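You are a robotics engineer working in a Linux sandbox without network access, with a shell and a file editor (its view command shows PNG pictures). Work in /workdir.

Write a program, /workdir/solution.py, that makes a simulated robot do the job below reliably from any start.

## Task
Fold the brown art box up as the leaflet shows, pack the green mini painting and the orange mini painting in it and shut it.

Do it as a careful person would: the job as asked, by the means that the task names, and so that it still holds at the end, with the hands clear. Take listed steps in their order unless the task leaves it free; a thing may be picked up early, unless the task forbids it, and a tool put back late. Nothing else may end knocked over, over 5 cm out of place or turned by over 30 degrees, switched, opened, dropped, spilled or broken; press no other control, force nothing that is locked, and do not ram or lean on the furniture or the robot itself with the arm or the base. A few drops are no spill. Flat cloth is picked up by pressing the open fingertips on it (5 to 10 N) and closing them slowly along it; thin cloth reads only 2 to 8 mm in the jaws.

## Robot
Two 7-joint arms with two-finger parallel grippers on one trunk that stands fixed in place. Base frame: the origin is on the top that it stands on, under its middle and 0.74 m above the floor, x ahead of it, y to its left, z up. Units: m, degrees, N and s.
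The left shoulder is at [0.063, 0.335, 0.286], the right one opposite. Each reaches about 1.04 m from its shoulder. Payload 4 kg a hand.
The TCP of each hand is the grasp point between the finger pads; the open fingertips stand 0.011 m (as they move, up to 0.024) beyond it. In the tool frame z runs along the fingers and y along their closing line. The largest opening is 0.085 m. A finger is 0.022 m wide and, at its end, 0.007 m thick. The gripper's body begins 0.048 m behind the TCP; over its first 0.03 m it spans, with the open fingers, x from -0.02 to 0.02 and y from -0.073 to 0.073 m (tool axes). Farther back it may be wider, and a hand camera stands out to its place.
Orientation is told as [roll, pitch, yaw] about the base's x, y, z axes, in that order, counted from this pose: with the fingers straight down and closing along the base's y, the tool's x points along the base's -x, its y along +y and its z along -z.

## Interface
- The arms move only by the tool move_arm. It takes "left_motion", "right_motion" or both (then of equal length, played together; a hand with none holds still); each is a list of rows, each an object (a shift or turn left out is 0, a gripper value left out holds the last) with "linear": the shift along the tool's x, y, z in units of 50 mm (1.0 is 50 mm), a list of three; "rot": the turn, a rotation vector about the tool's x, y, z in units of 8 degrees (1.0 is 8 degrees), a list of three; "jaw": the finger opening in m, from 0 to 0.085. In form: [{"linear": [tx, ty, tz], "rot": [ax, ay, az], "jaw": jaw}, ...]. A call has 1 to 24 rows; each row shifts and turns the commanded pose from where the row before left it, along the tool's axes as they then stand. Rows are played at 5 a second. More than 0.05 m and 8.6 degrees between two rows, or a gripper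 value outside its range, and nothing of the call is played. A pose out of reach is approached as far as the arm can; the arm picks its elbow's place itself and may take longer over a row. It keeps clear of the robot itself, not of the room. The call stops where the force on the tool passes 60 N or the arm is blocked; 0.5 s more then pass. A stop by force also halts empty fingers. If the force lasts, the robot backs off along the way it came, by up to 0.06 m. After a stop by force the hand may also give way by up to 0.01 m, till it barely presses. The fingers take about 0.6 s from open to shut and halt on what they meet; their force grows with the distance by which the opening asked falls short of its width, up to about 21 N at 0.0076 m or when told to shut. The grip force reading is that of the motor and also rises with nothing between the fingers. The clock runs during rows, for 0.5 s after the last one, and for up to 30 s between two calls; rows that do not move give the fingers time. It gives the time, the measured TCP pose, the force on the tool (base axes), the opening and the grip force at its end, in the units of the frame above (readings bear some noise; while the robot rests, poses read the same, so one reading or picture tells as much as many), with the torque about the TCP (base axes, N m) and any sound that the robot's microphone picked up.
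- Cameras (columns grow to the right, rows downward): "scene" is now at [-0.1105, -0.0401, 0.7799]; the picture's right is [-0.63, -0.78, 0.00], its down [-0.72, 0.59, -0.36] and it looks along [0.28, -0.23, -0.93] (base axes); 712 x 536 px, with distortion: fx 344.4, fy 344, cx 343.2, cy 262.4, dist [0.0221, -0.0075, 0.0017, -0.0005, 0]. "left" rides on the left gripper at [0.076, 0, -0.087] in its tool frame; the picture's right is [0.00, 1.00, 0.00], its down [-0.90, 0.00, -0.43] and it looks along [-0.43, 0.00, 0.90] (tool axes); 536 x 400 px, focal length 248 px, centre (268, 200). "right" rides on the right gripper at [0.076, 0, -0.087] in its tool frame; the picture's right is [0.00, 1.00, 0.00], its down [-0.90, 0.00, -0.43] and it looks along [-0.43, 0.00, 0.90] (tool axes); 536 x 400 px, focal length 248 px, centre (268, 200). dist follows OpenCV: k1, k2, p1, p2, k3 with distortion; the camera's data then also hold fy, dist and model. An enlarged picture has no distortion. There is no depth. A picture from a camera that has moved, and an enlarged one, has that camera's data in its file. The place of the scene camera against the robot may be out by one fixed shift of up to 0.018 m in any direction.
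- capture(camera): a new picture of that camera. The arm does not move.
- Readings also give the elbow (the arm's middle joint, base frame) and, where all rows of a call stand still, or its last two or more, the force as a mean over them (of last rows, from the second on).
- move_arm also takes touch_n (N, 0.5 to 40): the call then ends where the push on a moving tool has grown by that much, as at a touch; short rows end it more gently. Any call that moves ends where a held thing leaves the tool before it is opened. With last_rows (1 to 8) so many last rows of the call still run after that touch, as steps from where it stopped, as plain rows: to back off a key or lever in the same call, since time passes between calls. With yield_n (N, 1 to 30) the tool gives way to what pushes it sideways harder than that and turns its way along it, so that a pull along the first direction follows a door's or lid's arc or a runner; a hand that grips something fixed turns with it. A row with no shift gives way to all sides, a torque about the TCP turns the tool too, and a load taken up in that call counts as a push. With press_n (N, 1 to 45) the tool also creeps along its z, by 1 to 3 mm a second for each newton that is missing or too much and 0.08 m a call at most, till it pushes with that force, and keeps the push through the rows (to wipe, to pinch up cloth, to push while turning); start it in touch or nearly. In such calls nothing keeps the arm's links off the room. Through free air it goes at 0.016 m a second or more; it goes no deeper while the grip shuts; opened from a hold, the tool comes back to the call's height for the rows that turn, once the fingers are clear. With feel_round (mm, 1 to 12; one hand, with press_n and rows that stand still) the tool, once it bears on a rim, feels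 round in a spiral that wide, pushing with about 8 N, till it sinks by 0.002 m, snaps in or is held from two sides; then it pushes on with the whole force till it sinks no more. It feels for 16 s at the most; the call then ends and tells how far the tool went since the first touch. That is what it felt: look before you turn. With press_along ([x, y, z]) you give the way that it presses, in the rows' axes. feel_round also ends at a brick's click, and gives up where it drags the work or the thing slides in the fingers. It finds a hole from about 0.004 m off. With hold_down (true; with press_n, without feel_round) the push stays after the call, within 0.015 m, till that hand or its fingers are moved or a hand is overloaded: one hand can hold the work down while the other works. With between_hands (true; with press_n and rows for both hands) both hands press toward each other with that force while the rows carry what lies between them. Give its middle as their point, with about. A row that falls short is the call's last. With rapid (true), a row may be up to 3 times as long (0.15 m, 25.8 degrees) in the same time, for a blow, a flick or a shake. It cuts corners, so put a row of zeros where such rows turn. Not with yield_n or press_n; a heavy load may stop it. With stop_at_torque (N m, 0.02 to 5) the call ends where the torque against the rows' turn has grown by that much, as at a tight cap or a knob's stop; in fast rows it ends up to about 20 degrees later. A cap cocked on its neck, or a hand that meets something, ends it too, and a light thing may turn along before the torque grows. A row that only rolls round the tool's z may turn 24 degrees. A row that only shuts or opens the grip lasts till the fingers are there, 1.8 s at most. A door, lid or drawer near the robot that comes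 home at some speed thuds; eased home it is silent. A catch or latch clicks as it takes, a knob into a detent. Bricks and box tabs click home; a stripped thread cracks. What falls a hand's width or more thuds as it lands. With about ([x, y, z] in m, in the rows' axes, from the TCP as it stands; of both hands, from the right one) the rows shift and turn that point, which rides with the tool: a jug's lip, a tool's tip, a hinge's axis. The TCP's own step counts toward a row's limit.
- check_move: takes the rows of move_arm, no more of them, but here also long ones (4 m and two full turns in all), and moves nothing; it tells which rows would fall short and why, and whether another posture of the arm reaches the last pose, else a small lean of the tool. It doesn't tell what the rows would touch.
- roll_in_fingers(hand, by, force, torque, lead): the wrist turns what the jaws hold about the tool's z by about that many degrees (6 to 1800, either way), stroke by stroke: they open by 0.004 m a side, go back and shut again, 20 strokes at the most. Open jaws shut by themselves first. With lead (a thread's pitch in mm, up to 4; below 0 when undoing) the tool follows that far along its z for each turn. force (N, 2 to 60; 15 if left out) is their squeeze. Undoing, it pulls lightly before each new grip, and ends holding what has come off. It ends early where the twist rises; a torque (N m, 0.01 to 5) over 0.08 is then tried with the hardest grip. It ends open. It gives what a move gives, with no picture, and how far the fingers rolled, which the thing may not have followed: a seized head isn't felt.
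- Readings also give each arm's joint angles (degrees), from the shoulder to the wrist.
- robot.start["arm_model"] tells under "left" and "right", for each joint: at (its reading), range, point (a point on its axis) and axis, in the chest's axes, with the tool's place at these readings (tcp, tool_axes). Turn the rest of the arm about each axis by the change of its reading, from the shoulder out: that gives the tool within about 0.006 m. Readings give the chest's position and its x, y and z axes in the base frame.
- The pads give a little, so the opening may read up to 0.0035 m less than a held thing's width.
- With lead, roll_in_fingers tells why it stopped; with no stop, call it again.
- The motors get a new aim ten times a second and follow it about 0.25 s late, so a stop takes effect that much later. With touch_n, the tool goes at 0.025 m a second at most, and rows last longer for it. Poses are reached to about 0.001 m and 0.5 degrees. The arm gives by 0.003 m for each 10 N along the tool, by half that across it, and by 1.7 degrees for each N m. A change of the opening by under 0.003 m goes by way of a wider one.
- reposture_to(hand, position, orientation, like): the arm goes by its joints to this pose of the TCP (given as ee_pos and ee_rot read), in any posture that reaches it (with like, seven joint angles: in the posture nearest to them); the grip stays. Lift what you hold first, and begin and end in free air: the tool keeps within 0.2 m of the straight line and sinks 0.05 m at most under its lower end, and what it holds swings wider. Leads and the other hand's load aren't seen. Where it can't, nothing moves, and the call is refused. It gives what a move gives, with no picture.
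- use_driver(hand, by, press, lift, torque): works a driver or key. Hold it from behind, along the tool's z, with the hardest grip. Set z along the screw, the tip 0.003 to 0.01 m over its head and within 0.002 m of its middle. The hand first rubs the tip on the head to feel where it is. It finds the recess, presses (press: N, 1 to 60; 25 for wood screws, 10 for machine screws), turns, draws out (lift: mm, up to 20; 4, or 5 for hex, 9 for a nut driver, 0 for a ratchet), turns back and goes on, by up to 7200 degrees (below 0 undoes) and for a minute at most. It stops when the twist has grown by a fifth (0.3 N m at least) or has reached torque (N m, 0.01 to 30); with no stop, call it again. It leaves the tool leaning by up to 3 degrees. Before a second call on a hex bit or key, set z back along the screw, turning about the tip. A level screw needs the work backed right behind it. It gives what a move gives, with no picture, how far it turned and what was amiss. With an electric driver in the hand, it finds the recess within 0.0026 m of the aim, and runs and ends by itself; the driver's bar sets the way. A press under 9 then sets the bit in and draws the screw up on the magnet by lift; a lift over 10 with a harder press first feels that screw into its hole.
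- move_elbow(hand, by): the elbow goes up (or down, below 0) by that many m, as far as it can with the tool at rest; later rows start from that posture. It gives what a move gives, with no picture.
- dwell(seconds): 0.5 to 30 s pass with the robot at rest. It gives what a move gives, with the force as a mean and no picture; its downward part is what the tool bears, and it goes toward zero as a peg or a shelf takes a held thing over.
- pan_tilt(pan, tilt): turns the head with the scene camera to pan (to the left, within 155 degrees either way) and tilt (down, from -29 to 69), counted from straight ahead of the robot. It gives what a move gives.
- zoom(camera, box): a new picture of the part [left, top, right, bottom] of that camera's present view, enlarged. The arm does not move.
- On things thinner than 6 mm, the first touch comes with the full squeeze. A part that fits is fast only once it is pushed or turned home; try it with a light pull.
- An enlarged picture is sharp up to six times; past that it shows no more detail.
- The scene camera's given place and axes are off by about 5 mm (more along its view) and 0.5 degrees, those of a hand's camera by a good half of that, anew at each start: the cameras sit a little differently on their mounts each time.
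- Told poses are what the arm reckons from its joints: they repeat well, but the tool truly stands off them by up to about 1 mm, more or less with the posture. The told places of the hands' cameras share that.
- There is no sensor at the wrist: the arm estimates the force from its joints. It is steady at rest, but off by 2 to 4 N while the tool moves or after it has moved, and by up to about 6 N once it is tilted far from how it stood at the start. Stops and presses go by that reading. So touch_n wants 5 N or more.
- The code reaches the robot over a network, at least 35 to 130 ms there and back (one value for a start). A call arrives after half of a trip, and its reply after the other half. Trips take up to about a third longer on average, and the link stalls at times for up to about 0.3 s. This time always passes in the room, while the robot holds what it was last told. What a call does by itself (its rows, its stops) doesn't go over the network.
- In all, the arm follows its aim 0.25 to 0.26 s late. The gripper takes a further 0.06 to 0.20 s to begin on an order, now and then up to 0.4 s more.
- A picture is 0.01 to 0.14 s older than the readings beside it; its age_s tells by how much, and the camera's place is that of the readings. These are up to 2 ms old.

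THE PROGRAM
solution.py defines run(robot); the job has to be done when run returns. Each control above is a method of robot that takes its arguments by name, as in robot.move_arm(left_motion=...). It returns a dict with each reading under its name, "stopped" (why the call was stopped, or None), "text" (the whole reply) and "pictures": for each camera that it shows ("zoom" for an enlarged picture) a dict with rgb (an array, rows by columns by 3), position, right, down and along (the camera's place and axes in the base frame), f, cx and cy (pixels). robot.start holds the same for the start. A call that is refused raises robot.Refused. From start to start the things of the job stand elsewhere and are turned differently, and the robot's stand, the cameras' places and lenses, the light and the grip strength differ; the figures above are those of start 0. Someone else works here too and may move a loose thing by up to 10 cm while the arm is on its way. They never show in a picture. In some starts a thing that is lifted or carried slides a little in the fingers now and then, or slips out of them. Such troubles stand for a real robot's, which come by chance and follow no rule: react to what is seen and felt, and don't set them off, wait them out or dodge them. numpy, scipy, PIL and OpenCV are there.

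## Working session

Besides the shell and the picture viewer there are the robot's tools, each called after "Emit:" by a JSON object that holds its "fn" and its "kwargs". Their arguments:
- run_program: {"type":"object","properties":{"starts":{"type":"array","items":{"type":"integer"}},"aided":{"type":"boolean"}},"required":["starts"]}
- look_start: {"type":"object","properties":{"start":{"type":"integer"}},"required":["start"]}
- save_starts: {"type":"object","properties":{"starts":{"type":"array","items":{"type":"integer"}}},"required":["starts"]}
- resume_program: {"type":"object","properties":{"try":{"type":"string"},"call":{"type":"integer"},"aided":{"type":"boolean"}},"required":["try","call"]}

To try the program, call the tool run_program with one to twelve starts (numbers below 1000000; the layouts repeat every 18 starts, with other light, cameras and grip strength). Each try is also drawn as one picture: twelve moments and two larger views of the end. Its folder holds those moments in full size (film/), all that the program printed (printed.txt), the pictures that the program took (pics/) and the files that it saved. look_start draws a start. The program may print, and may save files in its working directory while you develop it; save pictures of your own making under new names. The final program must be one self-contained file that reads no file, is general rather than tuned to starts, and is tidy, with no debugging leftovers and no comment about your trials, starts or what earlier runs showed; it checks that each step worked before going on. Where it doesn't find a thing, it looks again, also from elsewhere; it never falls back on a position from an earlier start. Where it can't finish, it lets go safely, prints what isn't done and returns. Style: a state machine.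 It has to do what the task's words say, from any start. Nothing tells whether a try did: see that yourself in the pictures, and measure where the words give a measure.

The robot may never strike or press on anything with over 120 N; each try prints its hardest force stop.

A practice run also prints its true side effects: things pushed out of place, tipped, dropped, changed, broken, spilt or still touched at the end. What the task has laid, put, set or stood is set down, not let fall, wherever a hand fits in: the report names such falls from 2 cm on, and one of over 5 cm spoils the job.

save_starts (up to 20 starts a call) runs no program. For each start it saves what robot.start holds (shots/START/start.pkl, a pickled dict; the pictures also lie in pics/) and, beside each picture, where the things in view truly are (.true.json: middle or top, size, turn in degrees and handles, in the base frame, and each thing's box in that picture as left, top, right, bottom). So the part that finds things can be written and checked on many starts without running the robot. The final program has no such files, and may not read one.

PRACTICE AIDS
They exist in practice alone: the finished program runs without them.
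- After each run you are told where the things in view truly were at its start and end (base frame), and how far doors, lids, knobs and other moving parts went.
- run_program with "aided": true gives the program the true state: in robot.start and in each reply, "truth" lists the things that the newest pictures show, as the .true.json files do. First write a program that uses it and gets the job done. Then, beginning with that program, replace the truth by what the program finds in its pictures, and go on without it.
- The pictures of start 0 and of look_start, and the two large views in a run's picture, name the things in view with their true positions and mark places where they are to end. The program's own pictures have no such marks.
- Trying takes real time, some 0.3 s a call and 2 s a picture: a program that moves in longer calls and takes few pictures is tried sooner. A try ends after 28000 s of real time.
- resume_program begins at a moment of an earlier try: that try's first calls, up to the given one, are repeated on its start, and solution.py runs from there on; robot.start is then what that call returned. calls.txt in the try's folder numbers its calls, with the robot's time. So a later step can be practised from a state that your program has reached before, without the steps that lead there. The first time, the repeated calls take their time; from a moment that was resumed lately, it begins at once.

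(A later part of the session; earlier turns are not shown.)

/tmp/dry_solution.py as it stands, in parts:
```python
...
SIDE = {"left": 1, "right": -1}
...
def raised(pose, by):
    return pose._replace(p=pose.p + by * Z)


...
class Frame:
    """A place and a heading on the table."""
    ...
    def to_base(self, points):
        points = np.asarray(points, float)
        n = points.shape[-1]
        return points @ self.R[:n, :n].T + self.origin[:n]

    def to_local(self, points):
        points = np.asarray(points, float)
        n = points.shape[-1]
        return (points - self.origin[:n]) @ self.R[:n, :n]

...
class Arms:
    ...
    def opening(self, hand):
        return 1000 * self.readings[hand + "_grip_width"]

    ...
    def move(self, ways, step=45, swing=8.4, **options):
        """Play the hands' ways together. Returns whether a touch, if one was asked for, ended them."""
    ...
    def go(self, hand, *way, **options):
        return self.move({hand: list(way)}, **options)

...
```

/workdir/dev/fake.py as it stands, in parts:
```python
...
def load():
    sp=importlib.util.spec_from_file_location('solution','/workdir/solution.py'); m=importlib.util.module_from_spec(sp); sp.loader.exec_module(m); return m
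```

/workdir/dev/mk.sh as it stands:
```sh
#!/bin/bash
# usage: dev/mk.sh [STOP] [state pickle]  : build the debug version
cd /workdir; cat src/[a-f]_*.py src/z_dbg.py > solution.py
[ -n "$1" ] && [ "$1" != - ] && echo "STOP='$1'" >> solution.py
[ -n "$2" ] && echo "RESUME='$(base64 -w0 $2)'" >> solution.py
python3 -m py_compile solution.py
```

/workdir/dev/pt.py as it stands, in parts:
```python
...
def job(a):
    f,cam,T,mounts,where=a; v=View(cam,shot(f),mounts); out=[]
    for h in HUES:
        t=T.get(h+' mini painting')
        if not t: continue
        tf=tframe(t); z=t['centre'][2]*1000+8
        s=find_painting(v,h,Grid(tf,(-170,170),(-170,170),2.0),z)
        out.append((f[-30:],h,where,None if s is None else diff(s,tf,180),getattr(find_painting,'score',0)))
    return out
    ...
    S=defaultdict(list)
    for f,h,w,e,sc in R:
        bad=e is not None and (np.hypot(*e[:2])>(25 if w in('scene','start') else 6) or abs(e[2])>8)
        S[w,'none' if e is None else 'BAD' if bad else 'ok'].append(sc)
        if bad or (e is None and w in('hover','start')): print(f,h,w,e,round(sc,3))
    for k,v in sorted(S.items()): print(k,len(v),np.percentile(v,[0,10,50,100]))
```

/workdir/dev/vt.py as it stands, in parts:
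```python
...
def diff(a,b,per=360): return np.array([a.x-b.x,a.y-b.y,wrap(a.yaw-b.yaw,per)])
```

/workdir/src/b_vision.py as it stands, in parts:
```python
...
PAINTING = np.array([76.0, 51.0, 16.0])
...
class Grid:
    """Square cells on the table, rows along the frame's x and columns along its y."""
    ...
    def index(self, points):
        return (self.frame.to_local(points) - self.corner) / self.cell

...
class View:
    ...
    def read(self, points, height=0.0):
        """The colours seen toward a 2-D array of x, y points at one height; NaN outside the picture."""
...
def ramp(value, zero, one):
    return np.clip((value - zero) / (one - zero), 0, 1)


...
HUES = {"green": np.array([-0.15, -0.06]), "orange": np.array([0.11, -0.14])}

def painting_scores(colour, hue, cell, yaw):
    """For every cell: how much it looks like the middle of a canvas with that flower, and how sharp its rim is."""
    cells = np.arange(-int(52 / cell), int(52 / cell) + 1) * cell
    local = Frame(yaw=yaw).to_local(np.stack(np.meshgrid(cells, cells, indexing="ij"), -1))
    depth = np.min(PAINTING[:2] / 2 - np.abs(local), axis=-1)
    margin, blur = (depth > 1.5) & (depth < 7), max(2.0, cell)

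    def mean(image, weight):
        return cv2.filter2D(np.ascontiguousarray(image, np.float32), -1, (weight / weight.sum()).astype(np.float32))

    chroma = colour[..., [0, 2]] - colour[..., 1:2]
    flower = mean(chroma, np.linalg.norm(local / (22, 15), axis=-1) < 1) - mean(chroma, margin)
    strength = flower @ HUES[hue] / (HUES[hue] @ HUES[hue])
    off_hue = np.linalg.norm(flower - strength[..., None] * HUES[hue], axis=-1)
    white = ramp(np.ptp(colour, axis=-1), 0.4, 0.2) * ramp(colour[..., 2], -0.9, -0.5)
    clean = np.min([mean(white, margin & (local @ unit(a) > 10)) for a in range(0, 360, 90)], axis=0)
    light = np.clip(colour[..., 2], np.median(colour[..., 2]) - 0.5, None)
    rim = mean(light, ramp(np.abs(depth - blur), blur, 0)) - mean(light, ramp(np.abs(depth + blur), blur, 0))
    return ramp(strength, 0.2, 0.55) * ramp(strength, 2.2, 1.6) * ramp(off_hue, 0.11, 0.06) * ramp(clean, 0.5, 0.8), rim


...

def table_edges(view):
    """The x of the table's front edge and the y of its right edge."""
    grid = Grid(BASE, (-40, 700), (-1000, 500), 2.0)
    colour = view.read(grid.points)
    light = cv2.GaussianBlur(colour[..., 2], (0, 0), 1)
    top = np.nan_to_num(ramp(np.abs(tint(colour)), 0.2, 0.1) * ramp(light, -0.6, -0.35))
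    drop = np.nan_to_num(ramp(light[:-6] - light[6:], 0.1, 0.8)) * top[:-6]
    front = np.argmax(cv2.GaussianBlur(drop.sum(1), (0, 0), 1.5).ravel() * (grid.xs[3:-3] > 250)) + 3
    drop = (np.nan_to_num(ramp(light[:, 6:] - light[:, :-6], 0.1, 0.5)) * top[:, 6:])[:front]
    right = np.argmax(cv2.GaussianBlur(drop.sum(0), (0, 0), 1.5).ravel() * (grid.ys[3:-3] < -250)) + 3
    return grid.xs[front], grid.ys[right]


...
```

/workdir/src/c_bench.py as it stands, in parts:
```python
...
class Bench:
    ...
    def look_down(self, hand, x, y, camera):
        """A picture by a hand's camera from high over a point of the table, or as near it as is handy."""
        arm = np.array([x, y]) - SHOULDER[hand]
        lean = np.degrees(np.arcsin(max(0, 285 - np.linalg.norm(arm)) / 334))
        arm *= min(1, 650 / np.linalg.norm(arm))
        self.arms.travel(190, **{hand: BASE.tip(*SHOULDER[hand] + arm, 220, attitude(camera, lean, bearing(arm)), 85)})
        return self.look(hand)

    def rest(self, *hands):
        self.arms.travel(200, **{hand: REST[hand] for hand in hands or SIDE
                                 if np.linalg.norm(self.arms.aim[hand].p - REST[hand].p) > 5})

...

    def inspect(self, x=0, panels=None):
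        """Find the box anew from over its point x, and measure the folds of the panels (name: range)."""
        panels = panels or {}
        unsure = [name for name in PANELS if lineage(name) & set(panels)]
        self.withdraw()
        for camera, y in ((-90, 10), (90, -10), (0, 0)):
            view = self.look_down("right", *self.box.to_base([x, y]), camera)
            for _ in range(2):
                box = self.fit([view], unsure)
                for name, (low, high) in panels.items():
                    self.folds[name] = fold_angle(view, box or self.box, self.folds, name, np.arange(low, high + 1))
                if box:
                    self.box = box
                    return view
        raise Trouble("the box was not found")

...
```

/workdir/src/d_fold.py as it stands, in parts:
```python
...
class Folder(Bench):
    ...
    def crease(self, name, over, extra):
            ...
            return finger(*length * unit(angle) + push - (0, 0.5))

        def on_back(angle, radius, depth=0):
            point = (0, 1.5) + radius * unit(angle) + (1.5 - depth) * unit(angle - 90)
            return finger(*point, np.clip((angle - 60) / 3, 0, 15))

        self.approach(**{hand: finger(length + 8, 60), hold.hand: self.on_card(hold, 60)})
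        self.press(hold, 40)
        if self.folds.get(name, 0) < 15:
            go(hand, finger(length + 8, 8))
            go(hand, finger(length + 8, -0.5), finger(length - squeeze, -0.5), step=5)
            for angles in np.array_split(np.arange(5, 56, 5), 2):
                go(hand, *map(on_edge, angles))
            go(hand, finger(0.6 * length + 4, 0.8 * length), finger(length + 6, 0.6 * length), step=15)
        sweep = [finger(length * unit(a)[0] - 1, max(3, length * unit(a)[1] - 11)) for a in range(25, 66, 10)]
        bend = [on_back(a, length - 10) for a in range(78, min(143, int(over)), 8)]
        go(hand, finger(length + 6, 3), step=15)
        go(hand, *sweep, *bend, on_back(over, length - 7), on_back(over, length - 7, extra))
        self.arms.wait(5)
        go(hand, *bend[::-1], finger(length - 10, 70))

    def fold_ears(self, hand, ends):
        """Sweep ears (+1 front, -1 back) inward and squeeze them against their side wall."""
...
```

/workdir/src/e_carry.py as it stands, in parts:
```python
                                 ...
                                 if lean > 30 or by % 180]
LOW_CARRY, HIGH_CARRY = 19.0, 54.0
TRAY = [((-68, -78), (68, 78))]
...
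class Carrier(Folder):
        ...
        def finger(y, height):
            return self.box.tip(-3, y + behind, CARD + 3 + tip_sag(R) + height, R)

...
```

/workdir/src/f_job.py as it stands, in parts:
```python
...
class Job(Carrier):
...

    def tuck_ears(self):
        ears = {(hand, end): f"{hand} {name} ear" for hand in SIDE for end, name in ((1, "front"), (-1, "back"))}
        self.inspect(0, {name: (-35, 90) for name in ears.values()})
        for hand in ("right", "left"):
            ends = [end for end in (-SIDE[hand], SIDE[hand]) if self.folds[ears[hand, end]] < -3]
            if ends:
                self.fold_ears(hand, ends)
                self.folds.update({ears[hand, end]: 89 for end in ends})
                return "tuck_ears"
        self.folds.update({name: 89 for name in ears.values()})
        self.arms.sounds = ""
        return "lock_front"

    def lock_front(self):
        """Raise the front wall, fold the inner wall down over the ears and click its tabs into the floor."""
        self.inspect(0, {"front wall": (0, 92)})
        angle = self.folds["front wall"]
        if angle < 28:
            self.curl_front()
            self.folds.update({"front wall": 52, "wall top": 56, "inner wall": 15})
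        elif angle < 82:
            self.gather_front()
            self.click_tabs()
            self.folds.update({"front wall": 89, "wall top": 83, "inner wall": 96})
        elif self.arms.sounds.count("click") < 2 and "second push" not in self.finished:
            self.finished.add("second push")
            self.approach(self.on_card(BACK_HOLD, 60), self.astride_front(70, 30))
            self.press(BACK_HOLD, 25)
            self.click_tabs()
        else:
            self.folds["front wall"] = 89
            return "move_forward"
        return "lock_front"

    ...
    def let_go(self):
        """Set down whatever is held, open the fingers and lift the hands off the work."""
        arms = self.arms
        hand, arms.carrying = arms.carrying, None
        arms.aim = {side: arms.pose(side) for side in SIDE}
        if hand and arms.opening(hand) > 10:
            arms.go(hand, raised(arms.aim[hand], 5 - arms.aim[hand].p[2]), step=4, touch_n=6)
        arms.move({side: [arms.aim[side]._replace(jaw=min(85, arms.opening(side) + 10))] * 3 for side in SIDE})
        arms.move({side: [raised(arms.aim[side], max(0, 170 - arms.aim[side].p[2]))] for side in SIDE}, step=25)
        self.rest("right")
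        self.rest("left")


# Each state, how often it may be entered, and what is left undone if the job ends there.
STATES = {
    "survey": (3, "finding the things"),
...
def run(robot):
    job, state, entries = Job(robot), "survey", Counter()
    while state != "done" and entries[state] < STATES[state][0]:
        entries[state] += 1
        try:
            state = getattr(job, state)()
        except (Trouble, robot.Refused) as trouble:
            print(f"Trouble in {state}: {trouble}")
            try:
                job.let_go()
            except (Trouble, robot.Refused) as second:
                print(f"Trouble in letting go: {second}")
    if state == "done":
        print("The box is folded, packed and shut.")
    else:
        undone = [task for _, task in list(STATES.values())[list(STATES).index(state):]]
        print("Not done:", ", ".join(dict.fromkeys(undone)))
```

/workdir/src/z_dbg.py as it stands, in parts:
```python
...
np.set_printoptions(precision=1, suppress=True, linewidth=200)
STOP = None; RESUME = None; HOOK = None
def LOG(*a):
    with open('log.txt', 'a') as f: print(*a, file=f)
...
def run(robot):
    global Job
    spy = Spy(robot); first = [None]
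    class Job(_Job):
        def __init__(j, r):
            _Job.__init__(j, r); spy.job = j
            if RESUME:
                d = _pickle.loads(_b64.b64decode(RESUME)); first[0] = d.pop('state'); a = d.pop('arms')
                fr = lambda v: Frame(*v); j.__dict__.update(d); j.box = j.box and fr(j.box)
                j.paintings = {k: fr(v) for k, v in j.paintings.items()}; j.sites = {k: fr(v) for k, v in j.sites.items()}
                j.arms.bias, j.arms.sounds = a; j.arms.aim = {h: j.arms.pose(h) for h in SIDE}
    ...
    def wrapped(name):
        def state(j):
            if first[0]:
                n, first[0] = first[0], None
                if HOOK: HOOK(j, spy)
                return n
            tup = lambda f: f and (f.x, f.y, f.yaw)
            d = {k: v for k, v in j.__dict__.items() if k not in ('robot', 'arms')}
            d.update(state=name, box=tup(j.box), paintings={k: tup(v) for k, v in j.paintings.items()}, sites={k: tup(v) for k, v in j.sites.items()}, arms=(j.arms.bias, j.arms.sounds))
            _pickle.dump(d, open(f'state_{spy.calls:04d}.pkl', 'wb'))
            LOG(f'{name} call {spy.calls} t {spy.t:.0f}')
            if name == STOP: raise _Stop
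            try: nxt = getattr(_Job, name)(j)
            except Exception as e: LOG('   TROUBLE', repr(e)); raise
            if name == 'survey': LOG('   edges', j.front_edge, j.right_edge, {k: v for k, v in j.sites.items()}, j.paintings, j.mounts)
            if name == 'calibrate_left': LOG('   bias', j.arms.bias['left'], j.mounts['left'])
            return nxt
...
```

```bash
cd /workdir; python3 - <<'E'
import re
s=open('src/b_vision.py').read()
a=s.index('def painting_scores'); b=s.index('def table_edges')
s=s[:a]+'''def painting_score(colour, hue, cell, yaw):
    """For every cell: how much it looks like the middle of a white canvas with that flower and a rim all round."""
    cells = np.arange(-int(52 / cell), int(52 / cell) + 1) * cell
    local = Frame(yaw=yaw).to_local(np.stack(np.meshgrid(cells, cells, indexing="ij"), -1))
    depths = np.concatenate([PAINTING[:2] / 2 - local, PAINTING[:2] / 2 + local], -1)
    depth, sides = depths.min(-1), [depths.argmin(-1) == side for side in range(4)]
    margin, middle, blur = (depth > 1.5) & (depth < 7), np.linalg.norm(local / (22, 15), axis=-1) < 1, max(2.0, cell)

    def mean(image, weight, less=None):
        kernel = weight / weight.sum() - (0 if less is None else less / less.sum())
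        return cv2.filter2D(np.ascontiguousarray(image, np.float32), -1, kernel.astype(np.float32))

    flower = mean(colour[..., [0, 2]] - colour[..., 1:2], middle, margin)
    strength = flower @ HUES[hue] / (HUES[hue] @ HUES[hue])
    off_hue = np.linalg.norm(flower - strength[..., None] * HUES[hue], axis=-1)
    white = ramp(np.ptp(colour, axis=-1), 0.4, 0.2) * ramp(colour[..., 2], -0.9, -0.5)
    clean = np.min([mean(white, margin & side) for side in sides], axis=0)
    dark = mean(colour.max(-1) < -0.9, depth > 1.5)
    light = np.clip(colour[..., 2], np.median(colour[..., 2]) - 0.5, None)
    inside, outside = (ramp(np.abs(depth - at), blur, 0) for at in (blur, -blur))
    rim = np.mean([np.sqrt(ramp(mean(light, inside * side, outside * side), 0, 0.5)) for side in sides], axis=0)
    painting_score.terms = strength, off_hue, clean, dark, rim
    return (ramp(strength, 0.2, 0.7) * ramp(strength, 2.2, 1.6) * ramp(off_hue, 0.11, 0.06) * ramp(clean, 0.6, 0.9)
            * ramp(dark, 0.06, 0.01) * rim)


def find_painting(view, hue, grid, height=PAINTING[2]):
    """The painting's pose (x along its long side) if the picture shows the whole of it within the grid."""
    score, pose = 0, None
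    for yaws in (np.arange(-90, 90, 10), np.arange(-90, 90, 4), np.arange(-4, 4.1, 1)):
        colour, score = np.nan_to_num(view.read(grid.points, height), nan=-3), 0
        for yaw in yaws:
            scores = painting_score(colour, hue, grid.cell, yaw)
            at = np.unravel_index(scores.argmax(), scores.shape)
            if scores[at] > score:
                score, pose = scores[at], Frame(*grid.points[at], grid.frame.yaw + yaw)
        if score < 0.1:
            find_painting.score = score
            return None
        grid = Grid(pose, (-76, 76), (-76, 76), 2.0) if len(yaws) < 20 else Grid(pose, (-58, 58), (-58, 58), 1.0)
    find_painting.score = score
    return pose if score > 0.3 else None


'''+s[b:]
open('src/b_vision.py','w').write(s)
s=open('dev/pt.py').read()
s=s.replace("out.append((f[-30:],h,where,None if s is None else diff(s,tf,180),getattr(find_painting,'score',0)))","""sc=find_painting.score; tm=None
        if s:
            painting_score(np.nan_to_num(v.read(Grid(s,(-58,58),(-58,58),1.0).points,z),nan=-3),h,1.0,0); tm=np.array([t[58,58] for t in painting_score.terms])
        out.append((f[-30:],h,where,None if s is None else diff(s,tf,180),sc,tm))""").replace("for f,h,w,e,sc in R","TM=[]\n    for f,h,w,e,sc,tm in R").replace("print(f,h,w,e,round(sc,3))","print(f,h,w,e,round(sc,3),tm)\n        if e is not None and not bad: TM.append(np.r_[tm,np.abs(e) if w=='hover' else np.zeros(3)*np.nan])")
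s+="    print(np.nanpercentile(TM,[0,5,50,95,100],axis=0))\n"
s=s.replace("(25 if w in('scene','start') else 6)","(28 if w in('scene','start') else 10)")
open('dev/pt.py','w').write(s)
E
time python3 dev/pt.py shots runs/041_start{0,2,8,11} runs/040_start{0,4,9,11,13,15}
```

```text
dir/shots/8/pics/000_scene.png green start None 0.261 None
dir/shots/9/pics/000_scene.png green start None 0 None
/041_start0/pics/019_right.png orange hover None 0.108 None
s/041_start0/pics/028_left.png green hover None 0 None
s/041_start0/pics/044_left.png green hover None 0 None
/041_start0/pics/068_right.png orange hover None 0 None
/041_start0/pics/077_right.png orange hover None 0 None
/041_start0/pics/118_right.png orange right [ 11.01 -40.3   68.  ] 0.3 [ 1.29  0.06  0.89 -0.    0.31]
/041_start0/pics/128_right.png orange right [  9.38 -37.97  73.  ] 0.309 [ 1.28  0.06  0.89 -0.    0.31]
/041_start0/pics/138_right.png orange right [ 10.77 -36.22  76.  ] 0.315 [1.04 0.04 0.86 0.   0.34]
/041_start0/pics/148_right.png orange right [ 11.95 -40.64  67.  ] 0.307 [ 1.21  0.06  0.89 -0.    0.31]
/041_start0/pics/168_right.png orange right [ 11.01 -40.3   68.  ] 0.306 [1.2  0.06 0.88 0.   0.32]
/041_start0/pics/178_right.png orange right [ 10.36 -38.18  73.  ] 0.315 [ 1.28  0.06  0.9  -0.    0.31]
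/041_start0/pics/188_right.png orange right [ 11.95 -40.64  67.  ] 0.305 [ 1.19  0.05  0.9  -0.    0.31]
/041_start0/pics/197_right.png orange right [  9.68 -36.87  76.  ] 0.324 [ 1.14  0.05  0.89 -0.    0.33]
/041_start0/pics/208_right.png orange right [ 10.95 -40.5   67.  ] 0.314 [1.23 0.05 0.89 0.   0.32]
/041_start0/pics/218_right.png orange right [ 11.61 -41.58  68.  ] 0.315 [1.29 0.06 0.9  0.   0.31]
/041_start0/pics/230_right.png orange right [ 10.92 -43.31  69.  ] 0.305 [ 1.46  0.06  0.91 -0.    0.32]
/041_start2/pics/054_right.png orange right [ 13.58  19.73 -72.  ] 0.523 [0.38 0.   0.95 0.   0.37]
s/041_start2/pics/067_left.png orange left [14.54 17.79 88.  ] 0.457 [0.35 0.01 0.91 0.   0.32]
/041_start8/pics/014_right.png orange right [-1.96 -3.78 13.  ] 0.557 [ 0.69  0.03  0.92 -0.    0.55]
/041_start8/pics/027_right.png green hover None 0 None
/041_start11/pics/021_left.png orange hover None 0 None
041_start11/pics/054_right.png orange right [-12.84  13.16  88.  ] 0.32 [0.3  0.02 0.53 0.07 0.7 ]
('hover', 'none') 7 [0.   0.   0.   0.11]
('hover', 'ok') 37 [0.79 0.83 0.85 0.92]
('left', 'BAD') 1 [0.46 0.46 0.46 0.46]
('left', 'none') 8 [0.   0.   0.   0.21]
('left', 'ok') 5 [0.76 0.77 0.78 0.82]
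('right', 'BAD') 14 [0.3  0.31 0.31 0.56]
('right', 'none') 91 [0.  0.  0.  0.3]
('right', 'ok') 45 [0.6  0.66 0.75 0.9 ]
('scene', 'none') 5 [0.   0.   0.12 0.16]
('scene', 'ok') 33 [0.66 0.67 0.72 0.79]
('start', 'none') 2 [0.   0.03 0.13 0.26]
('start', 'ok') 34 [0.32 0.66 0.72 0.79]
[[ 0.59  0.    0.89 -0.    0.32  0.    0.    0.  ]
 [ 0.67  0.    0.97 -0.    0.67  0.94  0.33  0.  ]
 [ 0.92  0.02  1.    0.    0.77  1.92  1.15  0.  ]
 [ 1.15  0.05  1.    0.    0.88  3.53  1.36  1.  ]
 [ 1.57  0.06  1.    0.    0.92  3.53  2.1   1.  ]]
real	1m53.715s
user	3m44.359s
sys	0m0.282s
```

```bash
cd /workdir; sed -i 's/return pose if score > 0.3 else None/return pose if score > 0.58 else None/' src/b_vision.py; dev/mk.sh -
```

```text
(no output)
```

Emit:
{"fn": "run_program", "kwargs": {"starts": [0,2,10], "aided": true}}

```text
start 0: the program ran to its end; ended at 574 s after 263 calls; force stops 0; side effects: art box is still touched; picture: runs/042_start0/film.png
truly, at the start (base frame, m): brown art box middle [0.232, -0.256, 0.002], turned 114.0 degrees; green mini painting middle [0.256, -0.433, 0.008], turned 68.0 degrees; brown art box inside top [0.23, -0.257, 0.003], turned 114.0 degrees; orange mini painting middle [0.205, -0.031, 0.008], turned 145.0 degrees; brown art box left front ear middle [0.354, -0.309, 0.002], turned to -0.0 degrees (shut 90.0, open 0.0); brown art box left side middle [0.272, -0.346, 0.002], turned to 0.0 degrees (shut 90.0, open 0.0); brown art box inner wall middle [0.358, -0.201, 0.002], turned to 0.0 degrees (shut 90.0, open 0.0); brown art box wall top middle [0.336, -0.21, 0.002], turned to -0.0 degrees (shut 90.0, open 0.0); brown art box left back ear middle [0.191, -0.381, 0.002], turned to 0.0 degrees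 (shut 90.0, open 0.0); brown art box right front ear middle [0.275, -0.13, 0.002], turned to -0.0 degrees (shut 90.0, open 0.0); brown art box front wall middle [0.313, -0.22, 0.002], turned to -0.0 degrees (shut 90.0, open 0.0)
truly, at the end (base frame, m): brown art box middle [0.332, -0.13, 0.002], turned 93.0 degrees; green mini painting middle [0.351, 0.081, 0.008], turned 67.0 degrees; brown art box inside top [0.331, -0.13, 0.003], turned 93.0 degrees; orange mini painting middle [0.228, 0.082, 0.008], turned 100.0 degrees; brown art box right side middle [0.328, -0.052, 0.023], turned to 85.8 degrees (shut 90.0, open 0.0); brown art box right front ear middle [0.417, -0.039, 0.022], turned to -16.8 degrees (shut 90.0, open 0.0); brown art box left side middle [0.338, -0.228, 0.002], turned to 0.7 degrees (shut 90.0, open 0.0); brown art box front wall middle [0.421, -0.125, 0.002], turned to 0.3 degrees (shut 90.0, open 0.0); brown art box right back ear middle [0.242, -0.049, 0.022], turned to -16.8 degrees (shut 90.0, open 0.0); brown art box back wall middle [0.244, -0.134, 0.002], turned to 0.1 degrees (shut 90.0, open 0.0); brown art box wall top middle [0.446, -0.124, 0.002], turned to -0.0 degrees (shut 90.0, open 0.0); brown art box left back ear middle [0.25, -0.232, 0.002], turned to 0.3 degrees (shut 90.0, open 0.0); brown art box left front ear middle [0.428, -0.223, 0.002], turned to 0.0 degrees (shut 90.0, open 0.0); brown art box inner wall middle [0.47, -0.122, 0.002], turned to -0.0 degrees (shut 90.0, open 0.0); brown art box right lid wing middle [0.154, -0.051, 0.002], turned to 0.0 degrees (shut 90.0, open 0.0); brown art box lid middle [0.161, -0.138, 0.002], turned to -0.1 degrees (shut 90.0, open 0.0)
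truly, parts that move: brown art box left front ear turns from 90 (shut) to 0 (open) degrees: -0 at the start, -0 to -0 on the way, 0 at the end; brown art box left side turns from 90 (shut) to 0 (open) degrees: 0 at the start, 0 to 0.8 on the way, 0.7 at the end; brown art box inner wall turns from 90 (shut) to 0 (open) degrees: 0 at the start, 0 to 0 on the way, -0 at the end; brown art box wall top turns from 90 (shut) to 0 (open) degrees: -0 at the start, -0 to -0 on the way, -0 at the end; brown art box left back ear turns from 90 (shut) to 0 (open) degrees: 0 at the start, 0 to 0.4 on the way, 0.3 at the end; brown art box right front ear turns from 90 (shut) to 0 (open) degrees: -0 at the start, -38.7 to 0.1 on the way, -16.8 at the end; brown art box front wall turns from 90 (shut) to 0 (open) degrees: -0 at the start, -0 to 0.3 on the way, 0.3 at the end; brown art box back wall turns from 90 (shut) to 0 (open) degrees: -0 at the start, -0 to 0.2 on the way, 0.1 at the end
Trouble in place_blank: a move stopped: stopped in row 9 (right hand): the held thing left the tool; the commanded pose is now the measured one
Not done: raising the sides, folding the ears in, locking the front wall, folding the lid, raising the back wall, packing the paintings, shutting the lid

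start 2: the program ran to its end; ended at 624 s after 350 calls; force stops 0; side effects: art box is still touched; art box inner is still touched; picture: runs/042_start2/film.png
truly, at the start (base frame, m): brown art box middle [0.233, -0.123, 0.002], turned 120.0 degrees; green mini painting middle [0.259, -0.344, 0.008], turned 53.0 degrees; brown art box inside top [0.231, -0.124, 0.003], turned 120.0 degrees; orange mini painting middle [0.178, 0.122, 0.008], turned 95.0 degrees; brown art box inner wall middle [0.351, -0.054, 0.002], turned to 0.0 degrees (shut 90.0, open 0.0); brown art box wall top middle [0.33, -0.066, 0.002], turned to -0.0 degrees (shut 90.0, open 0.0); brown art box front wall middle [0.309, -0.079, 0.002], turned to -0.0 degrees (shut 90.0, open 0.0); brown art box left front ear middle [0.36, -0.162, 0.002], turned to -0.0 degrees (shut 90.0, open 0.0); brown art box right front ear middle [0.261, 0.007, 0.002], turned to -0.0 degrees (shut 90.0, open 0.0); brown art box left side middle [0.282, -0.208, 0.002], turned to 0.0 degrees (shut 90.0, open 0.0); brown art box right side middle [0.183, -0.038, 0.002], turned to 0.0 degrees (shut 90.0, open 0.0); brown art box back wall middle [0.156, -0.168, 0.002], turned to -0.0 degrees (shut 90.0, open 0.0); brown art box left back ear middle [0.206, -0.252, 0.002], turned to 0.0 degrees (shut 90.0, open 0.0); brown art box right back ear middle [0.108, -0.083, 0.002], turned to 0.0 degrees (shut 90.0, open 0.0); brown art box lid middle [0.085, -0.21, 0.002], turned to -0.0 degrees (shut 90.0, open 0.0); brown art box left lid wing middle [0.127, -0.287, 0.002], turned to 0.0 degrees (shut 90.0, open 0.0)
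truly, at the end (base frame, m): brown art box middle [0.322, -0.135, 0.001], turned 93.0 degrees; green mini painting middle [0.259, -0.344, 0.008], turned 53.0 degrees; brown art box inside top [0.32, -0.135, 0.003], turned 93.0 degrees; brown art box inner wall middle [0.394, -0.131, 0.043], turned to 83.1 degrees (shut 90.0, open 0.0); brown art box wall top middle [0.416, -0.129, 0.038], turned to 41.6 degrees (shut 90.0, open 0.0); brown art box back wall middle [0.234, -0.14, 0.002], turned to 0.4 degrees (shut 90.0, open 0.0); brown art box right back ear middle [0.256, -0.087, 0.023], turned to 89.1 degrees (shut 90.0, open 0.0); brown art box front wall middle [0.402, -0.13, 0.018], turned to 50.6 degrees (shut 90.0, open 0.0); brown art box right front ear middle [0.383, -0.082, 0.023], turned to 88.9 degrees (shut 90.0, open 0.0); brown art box right side middle [0.318, -0.059, 0.023], turned to 90.3 degrees (shut 90.0, open 0.0); brown art box left side middle [0.327, -0.218, 0.022], turned to 73.3 degrees (shut 90.0, open 0.0); brown art box left back ear middle [0.241, -0.23, 0.02], turned to -17.6 degrees (shut 90.0, open 0.0); brown art box left front ear middle [0.415, -0.224, 0.019], turned to -25.6 degrees (shut 90.0, open 0.0); brown art box lid middle [0.151, -0.145, 0.002], turned to -0.4 degrees (shut 90.0, open 0.0); brown art box right lid wing middle [0.143, -0.058, 0.002], turned to 0.0 degrees (shut 90.0, open 0.0); brown art box left lid wing middle [0.154, -0.233, 0.002], turned to 0.1 degrees (shut 90.0, open 0.0)
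truly, parts that move: brown art box inner wall turns from 90 (shut) to 0 (open) degrees: 0 at the start, 0 to 121.6 on the way, 83.1 at the end; brown art box wall top turns from 90 (shut) to 0 (open) degrees: -0 at the start, -0 to 97.9 on the way, 41.6 at the end; brown art box front wall turns from 90 (shut) to 0 (open) degrees: -0 at the start, -0 to 91 on the way, 50.6 at the end; brown art box left front ear turns from 90 (shut) to 0 (open) degrees: -0 at the start, -52.8 to 0.2 on the way, -25.6 at the end; brown art box right front ear turns from 90 (shut) to 0 (open) degrees: -0 at the start, -41.3 to 153.5 on the way, 88.9 at the end; brown art box left side turns from 90 (shut) to 0 (open) degrees: 0 at the start, 0 to 152.9 on the way, 73.3 at the end; brown art box right side turns from 90 (shut) to 0 (open) degrees: 0 at the start, 0 to 149.8 on the way, 90.3 at the end; brown art box back wall turns from 90 (shut) to 0 (open) degrees: -0 at the start, -0 to 1.2 on the way, 0.4 at the end
Trouble in lock_front: the front wall was not felt between the fingers
Not done: locking the front wall, folding the lid, raising the back wall, packing the paintings, shutting the lid

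start 10: the program ran to its end; ended at 394 s after 173 calls; force stops 0; side effects: art box is still touched; picture: runs/042_start10/film.png
truly, at the start (base frame, m): brown art box middle [0.206, -0.118, 0.002], turned 89.0 degrees; green mini painting middle [0.229, -0.307, 0.008], turned 177.0 degrees; brown art box inside top [0.204, -0.118, 0.003], turned 89.0 degrees; orange mini painting middle [0.141, 0.145, 0.008], turned 171.0 degrees; brown art box right front ear middle [0.298, -0.022, 0.002], turned to -0.0 degrees (shut 90.0, open 0.0); brown art box inner wall middle [0.344, -0.121, 0.002], turned to 0.0 degrees (shut 90.0, open 0.0); brown art box wall top middle [0.319, -0.12, 0.002], turned to -0.0 degrees (shut 90.0, open 0.0); brown art box front wall middle [0.294, -0.12, 0.002], turned to -0.0 degrees (shut 90.0, open 0.0); brown art box right side middle [0.208, -0.02, 0.002], turned to 0.0 degrees (shut 90.0, open 0.0); brown art box left front ear middle [0.295, -0.218, 0.002], turned to -0.0 degrees (shut 90.0, open 0.0); brown art box left side middle [0.204, -0.216, 0.002], turned to 0.0 degrees (shut 90.0, open 0.0); brown art box right back ear middle [0.12, -0.019, 0.002], turned to 0.0 degrees (shut 90.0, open 0.0); brown art box back wall middle [0.118, -0.116, 0.002], turned to -0.0 degrees (shut 90.0, open 0.0); brown art box left back ear middle [0.117, -0.214, 0.002], turned to 0.0 degrees (shut 90.0, open 0.0); brown art box right lid wing middle [0.034, -0.027, 0.002], turned to 0.0 degrees (shut 90.0, open 0.0); brown art box lid middle [0.035, -0.115, 0.002], turned to -0.0 degrees (shut 90.0, open 0.0)
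truly, at the end (base frame, m): brown art box middle [0.332, -0.124, 0.002], turned 89.0 degrees; green mini painting middle [0.229, -0.307, 0.008], turned 177.0 degrees; brown art box inside top [0.33, -0.124, 0.003], turned 89.0 degrees; orange mini painting middle [0.141, 0.145, 0.008], turned 171.0 degrees; brown art box right side middle [0.334, -0.046, 0.023], turned to 85.9 degrees (shut 90.0, open 0.0); brown art box right front ear middle [0.423, -0.04, 0.022], turned to -16.9 degrees (shut 90.0, open 0.0); brown art box left side middle [0.329, -0.222, 0.002], turned to 0.7 degrees (shut 90.0, open 0.0); brown art box front wall middle [0.42, -0.126, 0.002], turned to 0.2 degrees (shut 90.0, open 0.0); brown art box right back ear middle [0.247, -0.036, 0.022], turned to -16.9 degrees (shut 90.0, open 0.0); brown art box back wall middle [0.243, -0.121, 0.002], turned to 0.1 degrees (shut 90.0, open 0.0); brown art box wall top middle [0.445, -0.127, 0.002], turned to -0.0 degrees (shut 90.0, open 0.0); brown art box left back ear middle [0.242, -0.219, 0.002], turned to 0.3 degrees (shut 90.0, open 0.0); brown art box left front ear middle [0.419, -0.224, 0.002], turned to 0.1 degrees (shut 90.0, open 0.0); brown art box inner wall middle [0.469, -0.127, 0.002], turned to -0.0 degrees (shut 90.0, open 0.0); brown art box right lid wing middle [0.16, -0.031, 0.002], turned to 0.1 degrees (shut 90.0, open 0.0); brown art box lid middle [0.16, -0.119, 0.002], turned to -0.1 degrees (shut 90.0, open 0.0)
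truly, parts that move: brown art box right front ear turns from 90 (shut) to 0 (open) degrees: -0 at the start, -39.2 to 0.2 on the way, -16.9 at the end; brown art box inner wall turns from 90 (shut) to 0 (open) degrees: 0 at the start, 0 to 0 on the way, -0 at the end; brown art box wall top turns from 90 (shut) to 0 (open) degrees: -0 at the start, -0 to -0 on the way, -0 at the end; brown art box front wall turns from 90 (shut) to 0 (open) degrees: -0 at the start, -0 to 0.2 on the way, 0.2 at the end; brown art box right side turns from 90 (shut) to 0 (open) degrees: 0 at the start, 0 to 149.3 on the way, 85.9 at the end; brown art box left front ear turns from 90 (shut) to 0 (open) degrees: -0 at the start, -0 to 0.2 on the way, 0.1 at the end; brown art box left side turns from 90 (shut) to 0 (open) degrees: 0 at the start, 0 to 0.8 on the way, 0.7 at the end; brown art box right back ear turns from 90 (shut) to 0 (open) degrees: 0 at the start, -39.2 to 0.4 on the way, -16.9 at the end
Not done: raising the sides, folding the ears in, locking the front wall, folding the lid, raising the back wall, packing the paintings, shutting the lid
```

```bash
cd /workdir; for s in 10 2; do echo == $s; sed -n '/^raise_sides/,$p' runs/042_start$s/log.txt | cut -c1-230 | head -60; done; grep -A3 -B3 TROUBLE runs/042_start0/log.txt | cut -c1-250
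```

```text
== 10
raise_sides call 31 t 62
   saw 324.9,-114.7,-1.8 left side=0 | true rs=1 ls=1 box 324,-115,-1 t0 g(229,-307,8,87,t0) o(141,145,8,81,t0)
raise_sides call 46 t 92
   saw 325.5,-116.6,-1.5 left side=88 | true rs=1 lbe=-17 lfe=-17 ls=86 box 324,-117,-1 t0 g(229,-307,8,87,t0) o(141,145,8,81,t0)
raise_sides call 50 t 99
   saw 325.6,-116.2,-1.4 right side=22 | true rs=1 lbe=-17 lfe=-17 ls=86 box 324,-117,-1 t0 g(229,-307,8,87,t0) o(141,145,8,81,t0)
raise_sides call 60 t 122
   saw 326.2,-116.6,-1.3 right side=22 | true rs=1 lbe=-17 lfe=-17 ls=86 box 325,-118,-1 t0 g(229,-307,8,87,t0) o(141,145,8,81,t0)
raise_sides call 72 t 153
   saw 327.1,-117.5,-1.4 right side=22 | true rs=1 lbe=-17 lfe=-17 ls=86 box 326,-119,-1 t0 g(229,-307,8,87,t0) o(141,145,8,81,t0)
raise_sides call 84 t 183
   saw 328.1,-118.1,-1.5 right side=22 | true rs=1 lbe=-17 lfe=-17 ls=86 box 326,-119,-1 t0 g(229,-307,8,87,t0) o(141,145,8,81,t0)
raise_sides call 96 t 214
   saw 328.0,-118.8,-1.5 right side=22 | true rs=1 lbe=-17 lfe=-17 ls=86 box 327,-120,-1 t0 g(229,-307,8,87,t0) o(141,145,8,81,t0)
raise_sides call 108 t 244
   saw 328.8,-119.1,-1.6 right side=22 | true rs=1 lbe=-17 lfe=-17 ls=86 box 328,-120,-1 t0 g(229,-307,8,87,t0) o(141,145,8,81,t0)
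raise_sides call 122 t 276
   saw 329.4,-119.7,-1.6 right side=22 | true rs=1 lbe=-17 lfe=-17 ls=86 box 328,-121,-1 t0 g(229,-307,8,87,t0) o(141,145,8,81,t0)
raise_sides call 136 t 306
   saw 329.5,-119.5,-1.5 right side=22 | true rs=1 lbe=-17 lfe=-17 ls=86 box 329,-121,-1 t0 g(229,-307,8,87,t0) o(141,145,8,81,t0)
raise_sides call 149 t 336
   saw 330.9,-120.8,-1.6 right side=23 | true rs=1 lbe=-17 lfe=-17 ls=86 box 330,-122,-1 t0 g(229,-307,8,87,t0) o(141,145,8,81,t0)
raise_sides call 161 t 364
   saw 331.6,-121.2,-1.7 right side=23 | true rs=1 lbe=-17 lfe=-17 ls=86 box 331,-123,-1 t0 g(229,-307,8,87,t0) o(141,145,8,81,t0)
end t 394
== 2
raise_sides call 57 t 112
   saw 325.7,-117.9,3.0 left side=0 | true rs=1 ls=1 box 326,-118,3 t0 g(259,-344,8,-37,t0) o(178,122,8,5,t0)
raise_sides call 72 t 144
   saw 326.1,-119.4,3.2 left side=88 | true rs=1 lbe=-18 lfe=-18 ls=86 box 326,-120,3 t0 g(259,-344,8,-37,t0) o(178,122,8,5,t0)
raise_sides call 76 t 152
   saw 325.9,-118.3,3.4 right side=11 | true rs=1 lbe=-18 lfe=-18 ls=86 box 326,-120,3 t0 g(259,-344,8,-37,t0) o(178,122,8,5,t0)
raise_sides call 91 t 184
   saw 326.0,-117.3,2.4 right side=88 | true rbe=-25 rfe=-25 rs=88 lbe=-18 lfe=-18 ls=86 box 326,-118,2 t0 g(259,-344,8,-37,t0) o(178,122,8,5,t0)
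raise_sides call 96 t 193
tuck_ears call 96 t 193
   saw 325.9,-117.5,2.4 left front ear=-20 left back ear=-21 right front ear=42 right back ear=36 | true rbe=-25 rfe=-25 rs=88 lbe=-18 lfe=-18 ls=86 box 326,-118,2 t0 g(259,-344,8,-37,t0) o(178,122,8,5,t0)
tuck_ears call 111 t 228
   saw 326.4,-118.0,2.4 left front ear=88 left back ear=90 right front ear=35 right back ear=39 | true rbe=-25 rfe=-25 rs=88 lbe=90 lfe=90 ls=86 box 327,-119,2 t0 g(259,-344,8,-37,t0) o(178,122,8,5,t0)
lock_front call 115 t 236
   saw 326.4,-117.7,2.4 front wall=0 | true rbe=-25 rfe=-25 rs=88 lbe=90 lfe=90 ls=86 box 327,-119,2 t0 g(259,-344,8,-37,t0) o(178,122,8,5,t0)
lock_front call 127 t 268
   saw 324.3,-119.7,2.1 front wall=50 | true fw=51 iw=2 rbe=-24 rfe=-26 rs=77 lbe=90 lfe=90 ls=87 wt=55 box 325,-121,2 t0 g(259,-344,8,-37,t0) o(178,122,8,5,t0)
   TROUBLE Trouble('the front wall was not felt between the fingers')
lock_front call 158 t 322
   saw 319.6,-121.9,2.6 front wall=48 | true fw=51 iw=61 rbe=-23 rfe=-26 rs=79 lbe=89 lfe=88 ls=87 wt=26 box 320,-122,3 t0 g(259,-344,8,-37,t0) o(178,122,8,5,t0)
   stopped stopped in row 17 (right hand): the held thing left the tool; the commanded pose is now th lock_front:1293>gather_front:844
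   stopped stopped in row 3 (right hand): the held thing left the tool; the commanded pose is now the lock_front:1293>gather_front:847
lock_front call 191 t 373
   saw 320.4,-124.3,2.6 front wall=44 | true fw=48 iw=70 rbe=-19 rfe=-26 rs=74 lbe=89 lfe=88 ls=87 wt=35 box 321,-125,3 t0 g(259,-344,8,-37,t0) o(178,122,8,5,t0)
lock_front call 222 t 420
   saw 320.7,-125.7,2.8 front wall=46 | true fw=51 iw=72 rbe=-19 rfe=-26 rs=74 lbe=89 lfe=89 ls=87 wt=35 box 321,-127,3 t0 g(259,-344,8,-37,t0) o(178,122,8,5,t0)
lock_front call 254 t 470
   saw 321.0,-126.9,3.0 front wall=48 | true fw=51 iw=72 rbe=-19 rfe=-26 rs=74 lbe=89 lfe=88 ls=87 wt=35 box 321,-128,3 t0 g(259,-344,8,-37,t0) o(178,122,8,5,t0)
   stopped stopped in row 17 (right hand): the held thing left the tool; the commanded pose is now th lock_front:1293>gather_front:844
lock_front call 287 t 521
   saw 321.0,-129.2,3.1 front wall=46 | true fw=50 iw=72 rbe=-19 rfe=-26 rs=74 lbe=89 lfe=88 ls=87 wt=35 box 322,-130,3 t0 g(259,-344,8,-37,t0) o(178,122,8,5,t0)
lock_front call 319 t 571
   saw 321.2,-131.6,3.3 front wall=46 | true fw=51 iw=72 rbe=-19 rfe=-26 rs=74 lbe=89 lfe=88 ls=87 wt=35 box 322,-132,3 t0 g(259,-344,8,-37,t0) o(178,122,8,5,t0)
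end t 624
   saw 230.4,-255.2,24.1 | true  box 232,-256,24 t0 g(256,-433,8,-22,t0) o(205,-31,8,55,t0)
   carry green Grip(hand='right', turn=0, camera=0, lean=15) (255.4, -432.0) mm, -22.0 degrees -> (230.0, 82.0) mm, -22.0 degrees | true  box 232,-256,24 t0 g(256,-433,8,-22,t0) o(205,-31,8,55,t0)
   stopped stopped in row 9 (right hand): the held thing left the tool; the commanded pose is now the place_blank:1224>make_room:1168>park:1177>carry:1492>carry:1084
   TROUBLE Trouble('a move stopped: stopped in row 9 (right hand): the held thing left the tool; the commanded pose is now the measured one')
place_blank call 23 t 52
   saw 230.2,-255.2,24.0 | true  box 232,-256,24 t0 g(311,-45,8,-23,t0) o(205,-31,8,55,t0)
place_blank call 31 t 63
```

```bash
cd /workdir; python3 - <<'E'
def sub(f,a,b):
    s=open(f).read(); assert s.count(a)==1,(f,a,s.count(a)); open(f,'w').write(s.replace(a,b))
sub('src/c_bench.py','def inspect(self, x=0, panels=None):','def inspect(self, x=0, panels=None, camera=-90):')
sub('src/c_bench.py','''        for camera, y in ((-90, 10), (90, -10), (0, 0)):
            view = self.look_down("right", *self.box.to_base([x, y]), camera)''','''        for camera in (camera, -camera, 0):
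            view = self.look_down("right", *self.box.to_base([x, -camera / 9]), camera)''')
sub('src/d_fold.py','''        if self.folds.get(name, 0) < 15:
            go(hand, finger(length + 8, 8))
            go(hand, finger(length + 8, -0.5), finger(length - squeeze, -0.5), step=5)
            for angles in np.array_split(np.arange(5, 56, 5), 2):
                go(hand, *map(on_edge, angles))
            go(hand, finger(0.6 * length + 4, 0.8 * length), finger(length + 6, 0.6 * length), step=15)
''','''        go(hand, finger(length + 8, 8))
        go(hand, finger(length + 8, -0.5), finger(length - squeeze, -0.5), step=5)
        for angles in np.array_split(np.arange(5, 56, 5), 2):
            go(hand, *map(on_edge, angles))
        go(hand, finger(0.6 * length + 4, 0.8 * length), finger(length + 6, 0.6 * length), step=15)
''')
s=open('src/f_job.py').read(); a=s.index('    def tuck_ears'); b=s.index('    def lock_front')
s=s[:a]+'''    def tuck_ears(self):
        """An ear that is not folded in sticks out beyond the box, as seen from the far side."""
        for hand in ("right", "left"):
            ears = {1: f"{hand} front ear", -1: f"{hand} back ear"}
            if f"{hand} ears" not in self.finished:
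                self.inspect(0, {name: (-35, 90) for name in ears.values()}, -90 * SIDE[hand])
                ends = [end for end in (-SIDE[hand], SIDE[hand]) if self.folds[ears[end]] < 10]
                if ends:
                    self.fold_ears(hand, ends)
                else:
                    self.finished.add(f"{hand} ears")
                self.folds.update({name: 89 for name in ears.values()})
                return "tuck_ears"
        self.arms.sounds = ""
        return "lock_front"

'''+s[b:]
s=s.replace('''        try:
            state = getattr(job, state)()
        except (Trouble, robot.Refused) as trouble:
            print(f"Trouble in {state}: {trouble}")
            try:
                job.let_go()
            except (Trouble, robot.Refused) as second:
                print(f"Trouble in letting go: {second}")
''','''        try:
            state = getattr(job, state)()
        except (Trouble, robot.Refused) as trouble:
            print(f"Trouble in {state}: {trouble}")
            job.let_go()
''').replace('''    else:
        undone =''','''    else:
        job.let_go()
        undone =''')
s=s.replace('''        if hand and arms.opening(hand) > 10:
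            arms.go(hand, raised(arms.aim[hand], 5 - arms.aim[hand].p[2]), step=4, touch_n=6)
        arms.move({side: [arms.aim[side]._replace(jaw=min(85, arms.opening(side) + 10))] * 3 for side in SIDE})
        arms.move({side: [raised(arms.aim[side], max(0, 170 - arms.aim[side].p[2]))] for side in SIDE}, step=25)
        self.rest("right")
        self.rest("left")
''','''        try:
            if hand and arms.opening(hand) > 10:
                arms.go(hand, raised(arms.aim[hand], 5 - arms.aim[hand].p[2]), step=4, touch_n=6)
            arms.move({side: [arms.aim[side]._replace(jaw=min(85, arms.opening(side) + 10))] * 3 for side in SIDE})
            arms.move({side: [raised(arms.aim[side], max(0, 170 - arms.aim[side].p[2]))] for side in SIDE}, step=25)
            self.rest("right")
            self.rest("left")
        except (Trouble, self.robot.Refused) as trouble:
            print(f"Trouble in letting go: {trouble}")
''')
open('src/f_job.py','w').write(s)
sub('src/e_carry.py','19.0, 54.0','19.0, 51.0')
# dev: stop early on repeated entries
sub('src/z_dbg.py',"            if name == STOP: raise _Stop\n","            seen[name] += 1\n            if name == STOP or seen[name] > LIMIT.get(name, 99): raise _Stop\n")
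sub('src/z_dbg.py',"first = [None]","first = [None]; seen = Counter()")
sub('src/z_dbg.py',"HOOK = None","HOOK = None\nLIMIT = dict(raise_sides=7, tuck_ears=7, lock_front=5, move_forward=4, crease_lid=10, move_inward=4, raise_back=3, move_back=4, pack=8, shut=1)")
E
dev/mk.sh - runs/042_start2/state_0096.pkl; python3 -c "
import pickle;print(pickle.load(open('runs/042_start2/state_0096.pkl','rb'))['state'])"
```

```text
tuck_ears
```

Emit:
{"fn": "resume_program", "kwargs": {"try": "042_start2", "call": 96, "aided": true}}

```text
start 2: the program ran to its end; ended at 527 s after 172 calls; force stops 0; side effects: art box is still touched; art box inner is still touched; picture: runs/043_start2/film.png
truly, at the start (base frame, m): brown art box middle [0.233, -0.123, 0.002], turned 120.0 degrees; green mini painting middle [0.259, -0.344, 0.008], turned 53.0 degrees; brown art box inside top [0.231, -0.124, 0.003], turned 120.0 degrees; orange mini painting middle [0.178, 0.122, 0.008], turned 95.0 degrees; brown art box inner wall middle [0.351, -0.054, 0.002], turned to 0.0 degrees (shut 90.0, open 0.0); brown art box wall top middle [0.33, -0.066, 0.002], turned to -0.0 degrees (shut 90.0, open 0.0); brown art box front wall middle [0.309, -0.079, 0.002], turned to -0.0 degrees (shut 90.0, open 0.0); brown art box left front ear middle [0.36, -0.162, 0.002], turned to -0.0 degrees (shut 90.0, open 0.0); brown art box right front ear middle [0.261, 0.007, 0.002], turned to -0.0 degrees (shut 90.0, open 0.0); brown art box left side middle [0.282, -0.208, 0.002], turned to 0.0 degrees (shut 90.0, open 0.0); brown art box right side middle [0.183, -0.038, 0.002], turned to 0.0 degrees (shut 90.0, open 0.0); brown art box back wall middle [0.156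, -0.168, 0.002], turned to -0.0 degrees (shut 90.0, open 0.0); brown art box left back ear middle [0.206, -0.252, 0.002], turned to 0.0 degrees (shut 90.0, open 0.0); brown art box right back ear middle [0.108, -0.083, 0.002], turned to 0.0 degrees (shut 90.0, open 0.0); brown art box lid middle [0.085, -0.21, 0.002], turned to -0.0 degrees (shut 90.0, open 0.0); brown art box left lid wing middle [0.127, -0.287, 0.002], turned to 0.0 degrees (shut 90.0, open 0.0)
truly, at the end (base frame, m): brown art box middle [0.315, -0.134, 0.001], turned 92.0 degrees; green mini painting middle [0.259, -0.344, 0.008], turned 53.0 degrees; brown art box inside top [0.313, -0.134, 0.003], turned 92.0 degrees; brown art box inner wall middle [0.388, -0.131, 0.043], turned to 84.4 degrees (shut 90.0, open 0.0); brown art box wall top middle [0.409, -0.13, 0.038], turned to 40.5 degrees (shut 90.0, open 0.0); brown art box back wall middle [0.227, -0.138, 0.002], turned to 0.4 degrees (shut 90.0, open 0.0); brown art box right back ear middle [0.249, -0.085, 0.023], turned to 88.5 degrees (shut 90.0, open 0.0); brown art box front wall middle [0.395, -0.131, 0.018], turned to 49.6 degrees (shut 90.0, open 0.0); brown art box left back ear middle [0.254, -0.189, 0.023], turned to 91.3 degrees (shut 90.0, open 0.0); brown art box right front ear middle [0.377, -0.082, 0.023], turned to 88.4 degrees (shut 90.0, open 0.0); brown art box left front ear middle [0.381, -0.181, 0.023], turned to 87.4 degrees (shut 90.0, open 0.0); brown art box right side middle [0.312, -0.058, 0.023], turned to 90.2 degrees (shut 90.0, open 0.0); brown art box left side middle [0.318, -0.211, 0.023], turned to 90.3 degrees (shut 90.0, open 0.0); brown art box lid middle [0.144, -0.141, 0.002], turned to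 -0.4 degrees (shut 90.0, open 0.0); brown art box right lid wing middle [0.137, -0.054, 0.002], turned to 0.0 degrees (shut 90.0, open 0.0); brown art box left lid wing middle [0.145, -0.229, 0.002], turned to 0.1 degrees (shut 90.0, open 0.0)
truly, parts that move: brown art box inner wall turns from 90 (shut) to 0 (open) degrees: 0 at the start, 0 to 120.3 on the way, 84.4 at the end; brown art box wall top turns from 90 (shut) to 0 (open) degrees: -0 at the start, -0 to 99 on the way, 40.5 at the end; brown art box front wall turns from 90 (shut) to 0 (open) degrees: -0 at the start, -0 to 90.8 on the way, 49.6 at the end; brown art box left front ear turns from 90 (shut) to 0 (open) degrees: -0 at the start, -52.8 to 152 on the way, 87.4 at the end; brown art box right front ear turns from 90 (shut) to 0 (open) degrees: -0 at the start, -41.3 to 152.9 on the way, 88.4 at the end; brown art box left side turns from 90 (shut) to 0 (open) degrees: 0 at the start, 0 to 152.9 on the way, 90.3 at the end; brown art box right side turns from 90 (shut) to 0 (open) degrees: 0 at the start, 0 to 149.8 on the way, 90.2 at the end; brown art box back wall turns from 90 (shut) to 0 (open) degrees: -0 at the start, -0 to 1.6 on the way, 0.4 at the end
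Trouble in lock_front: the front wall was not felt between the fingers
Trouble in lock_front: the front wall was not felt between the fingers
stopped at None
```

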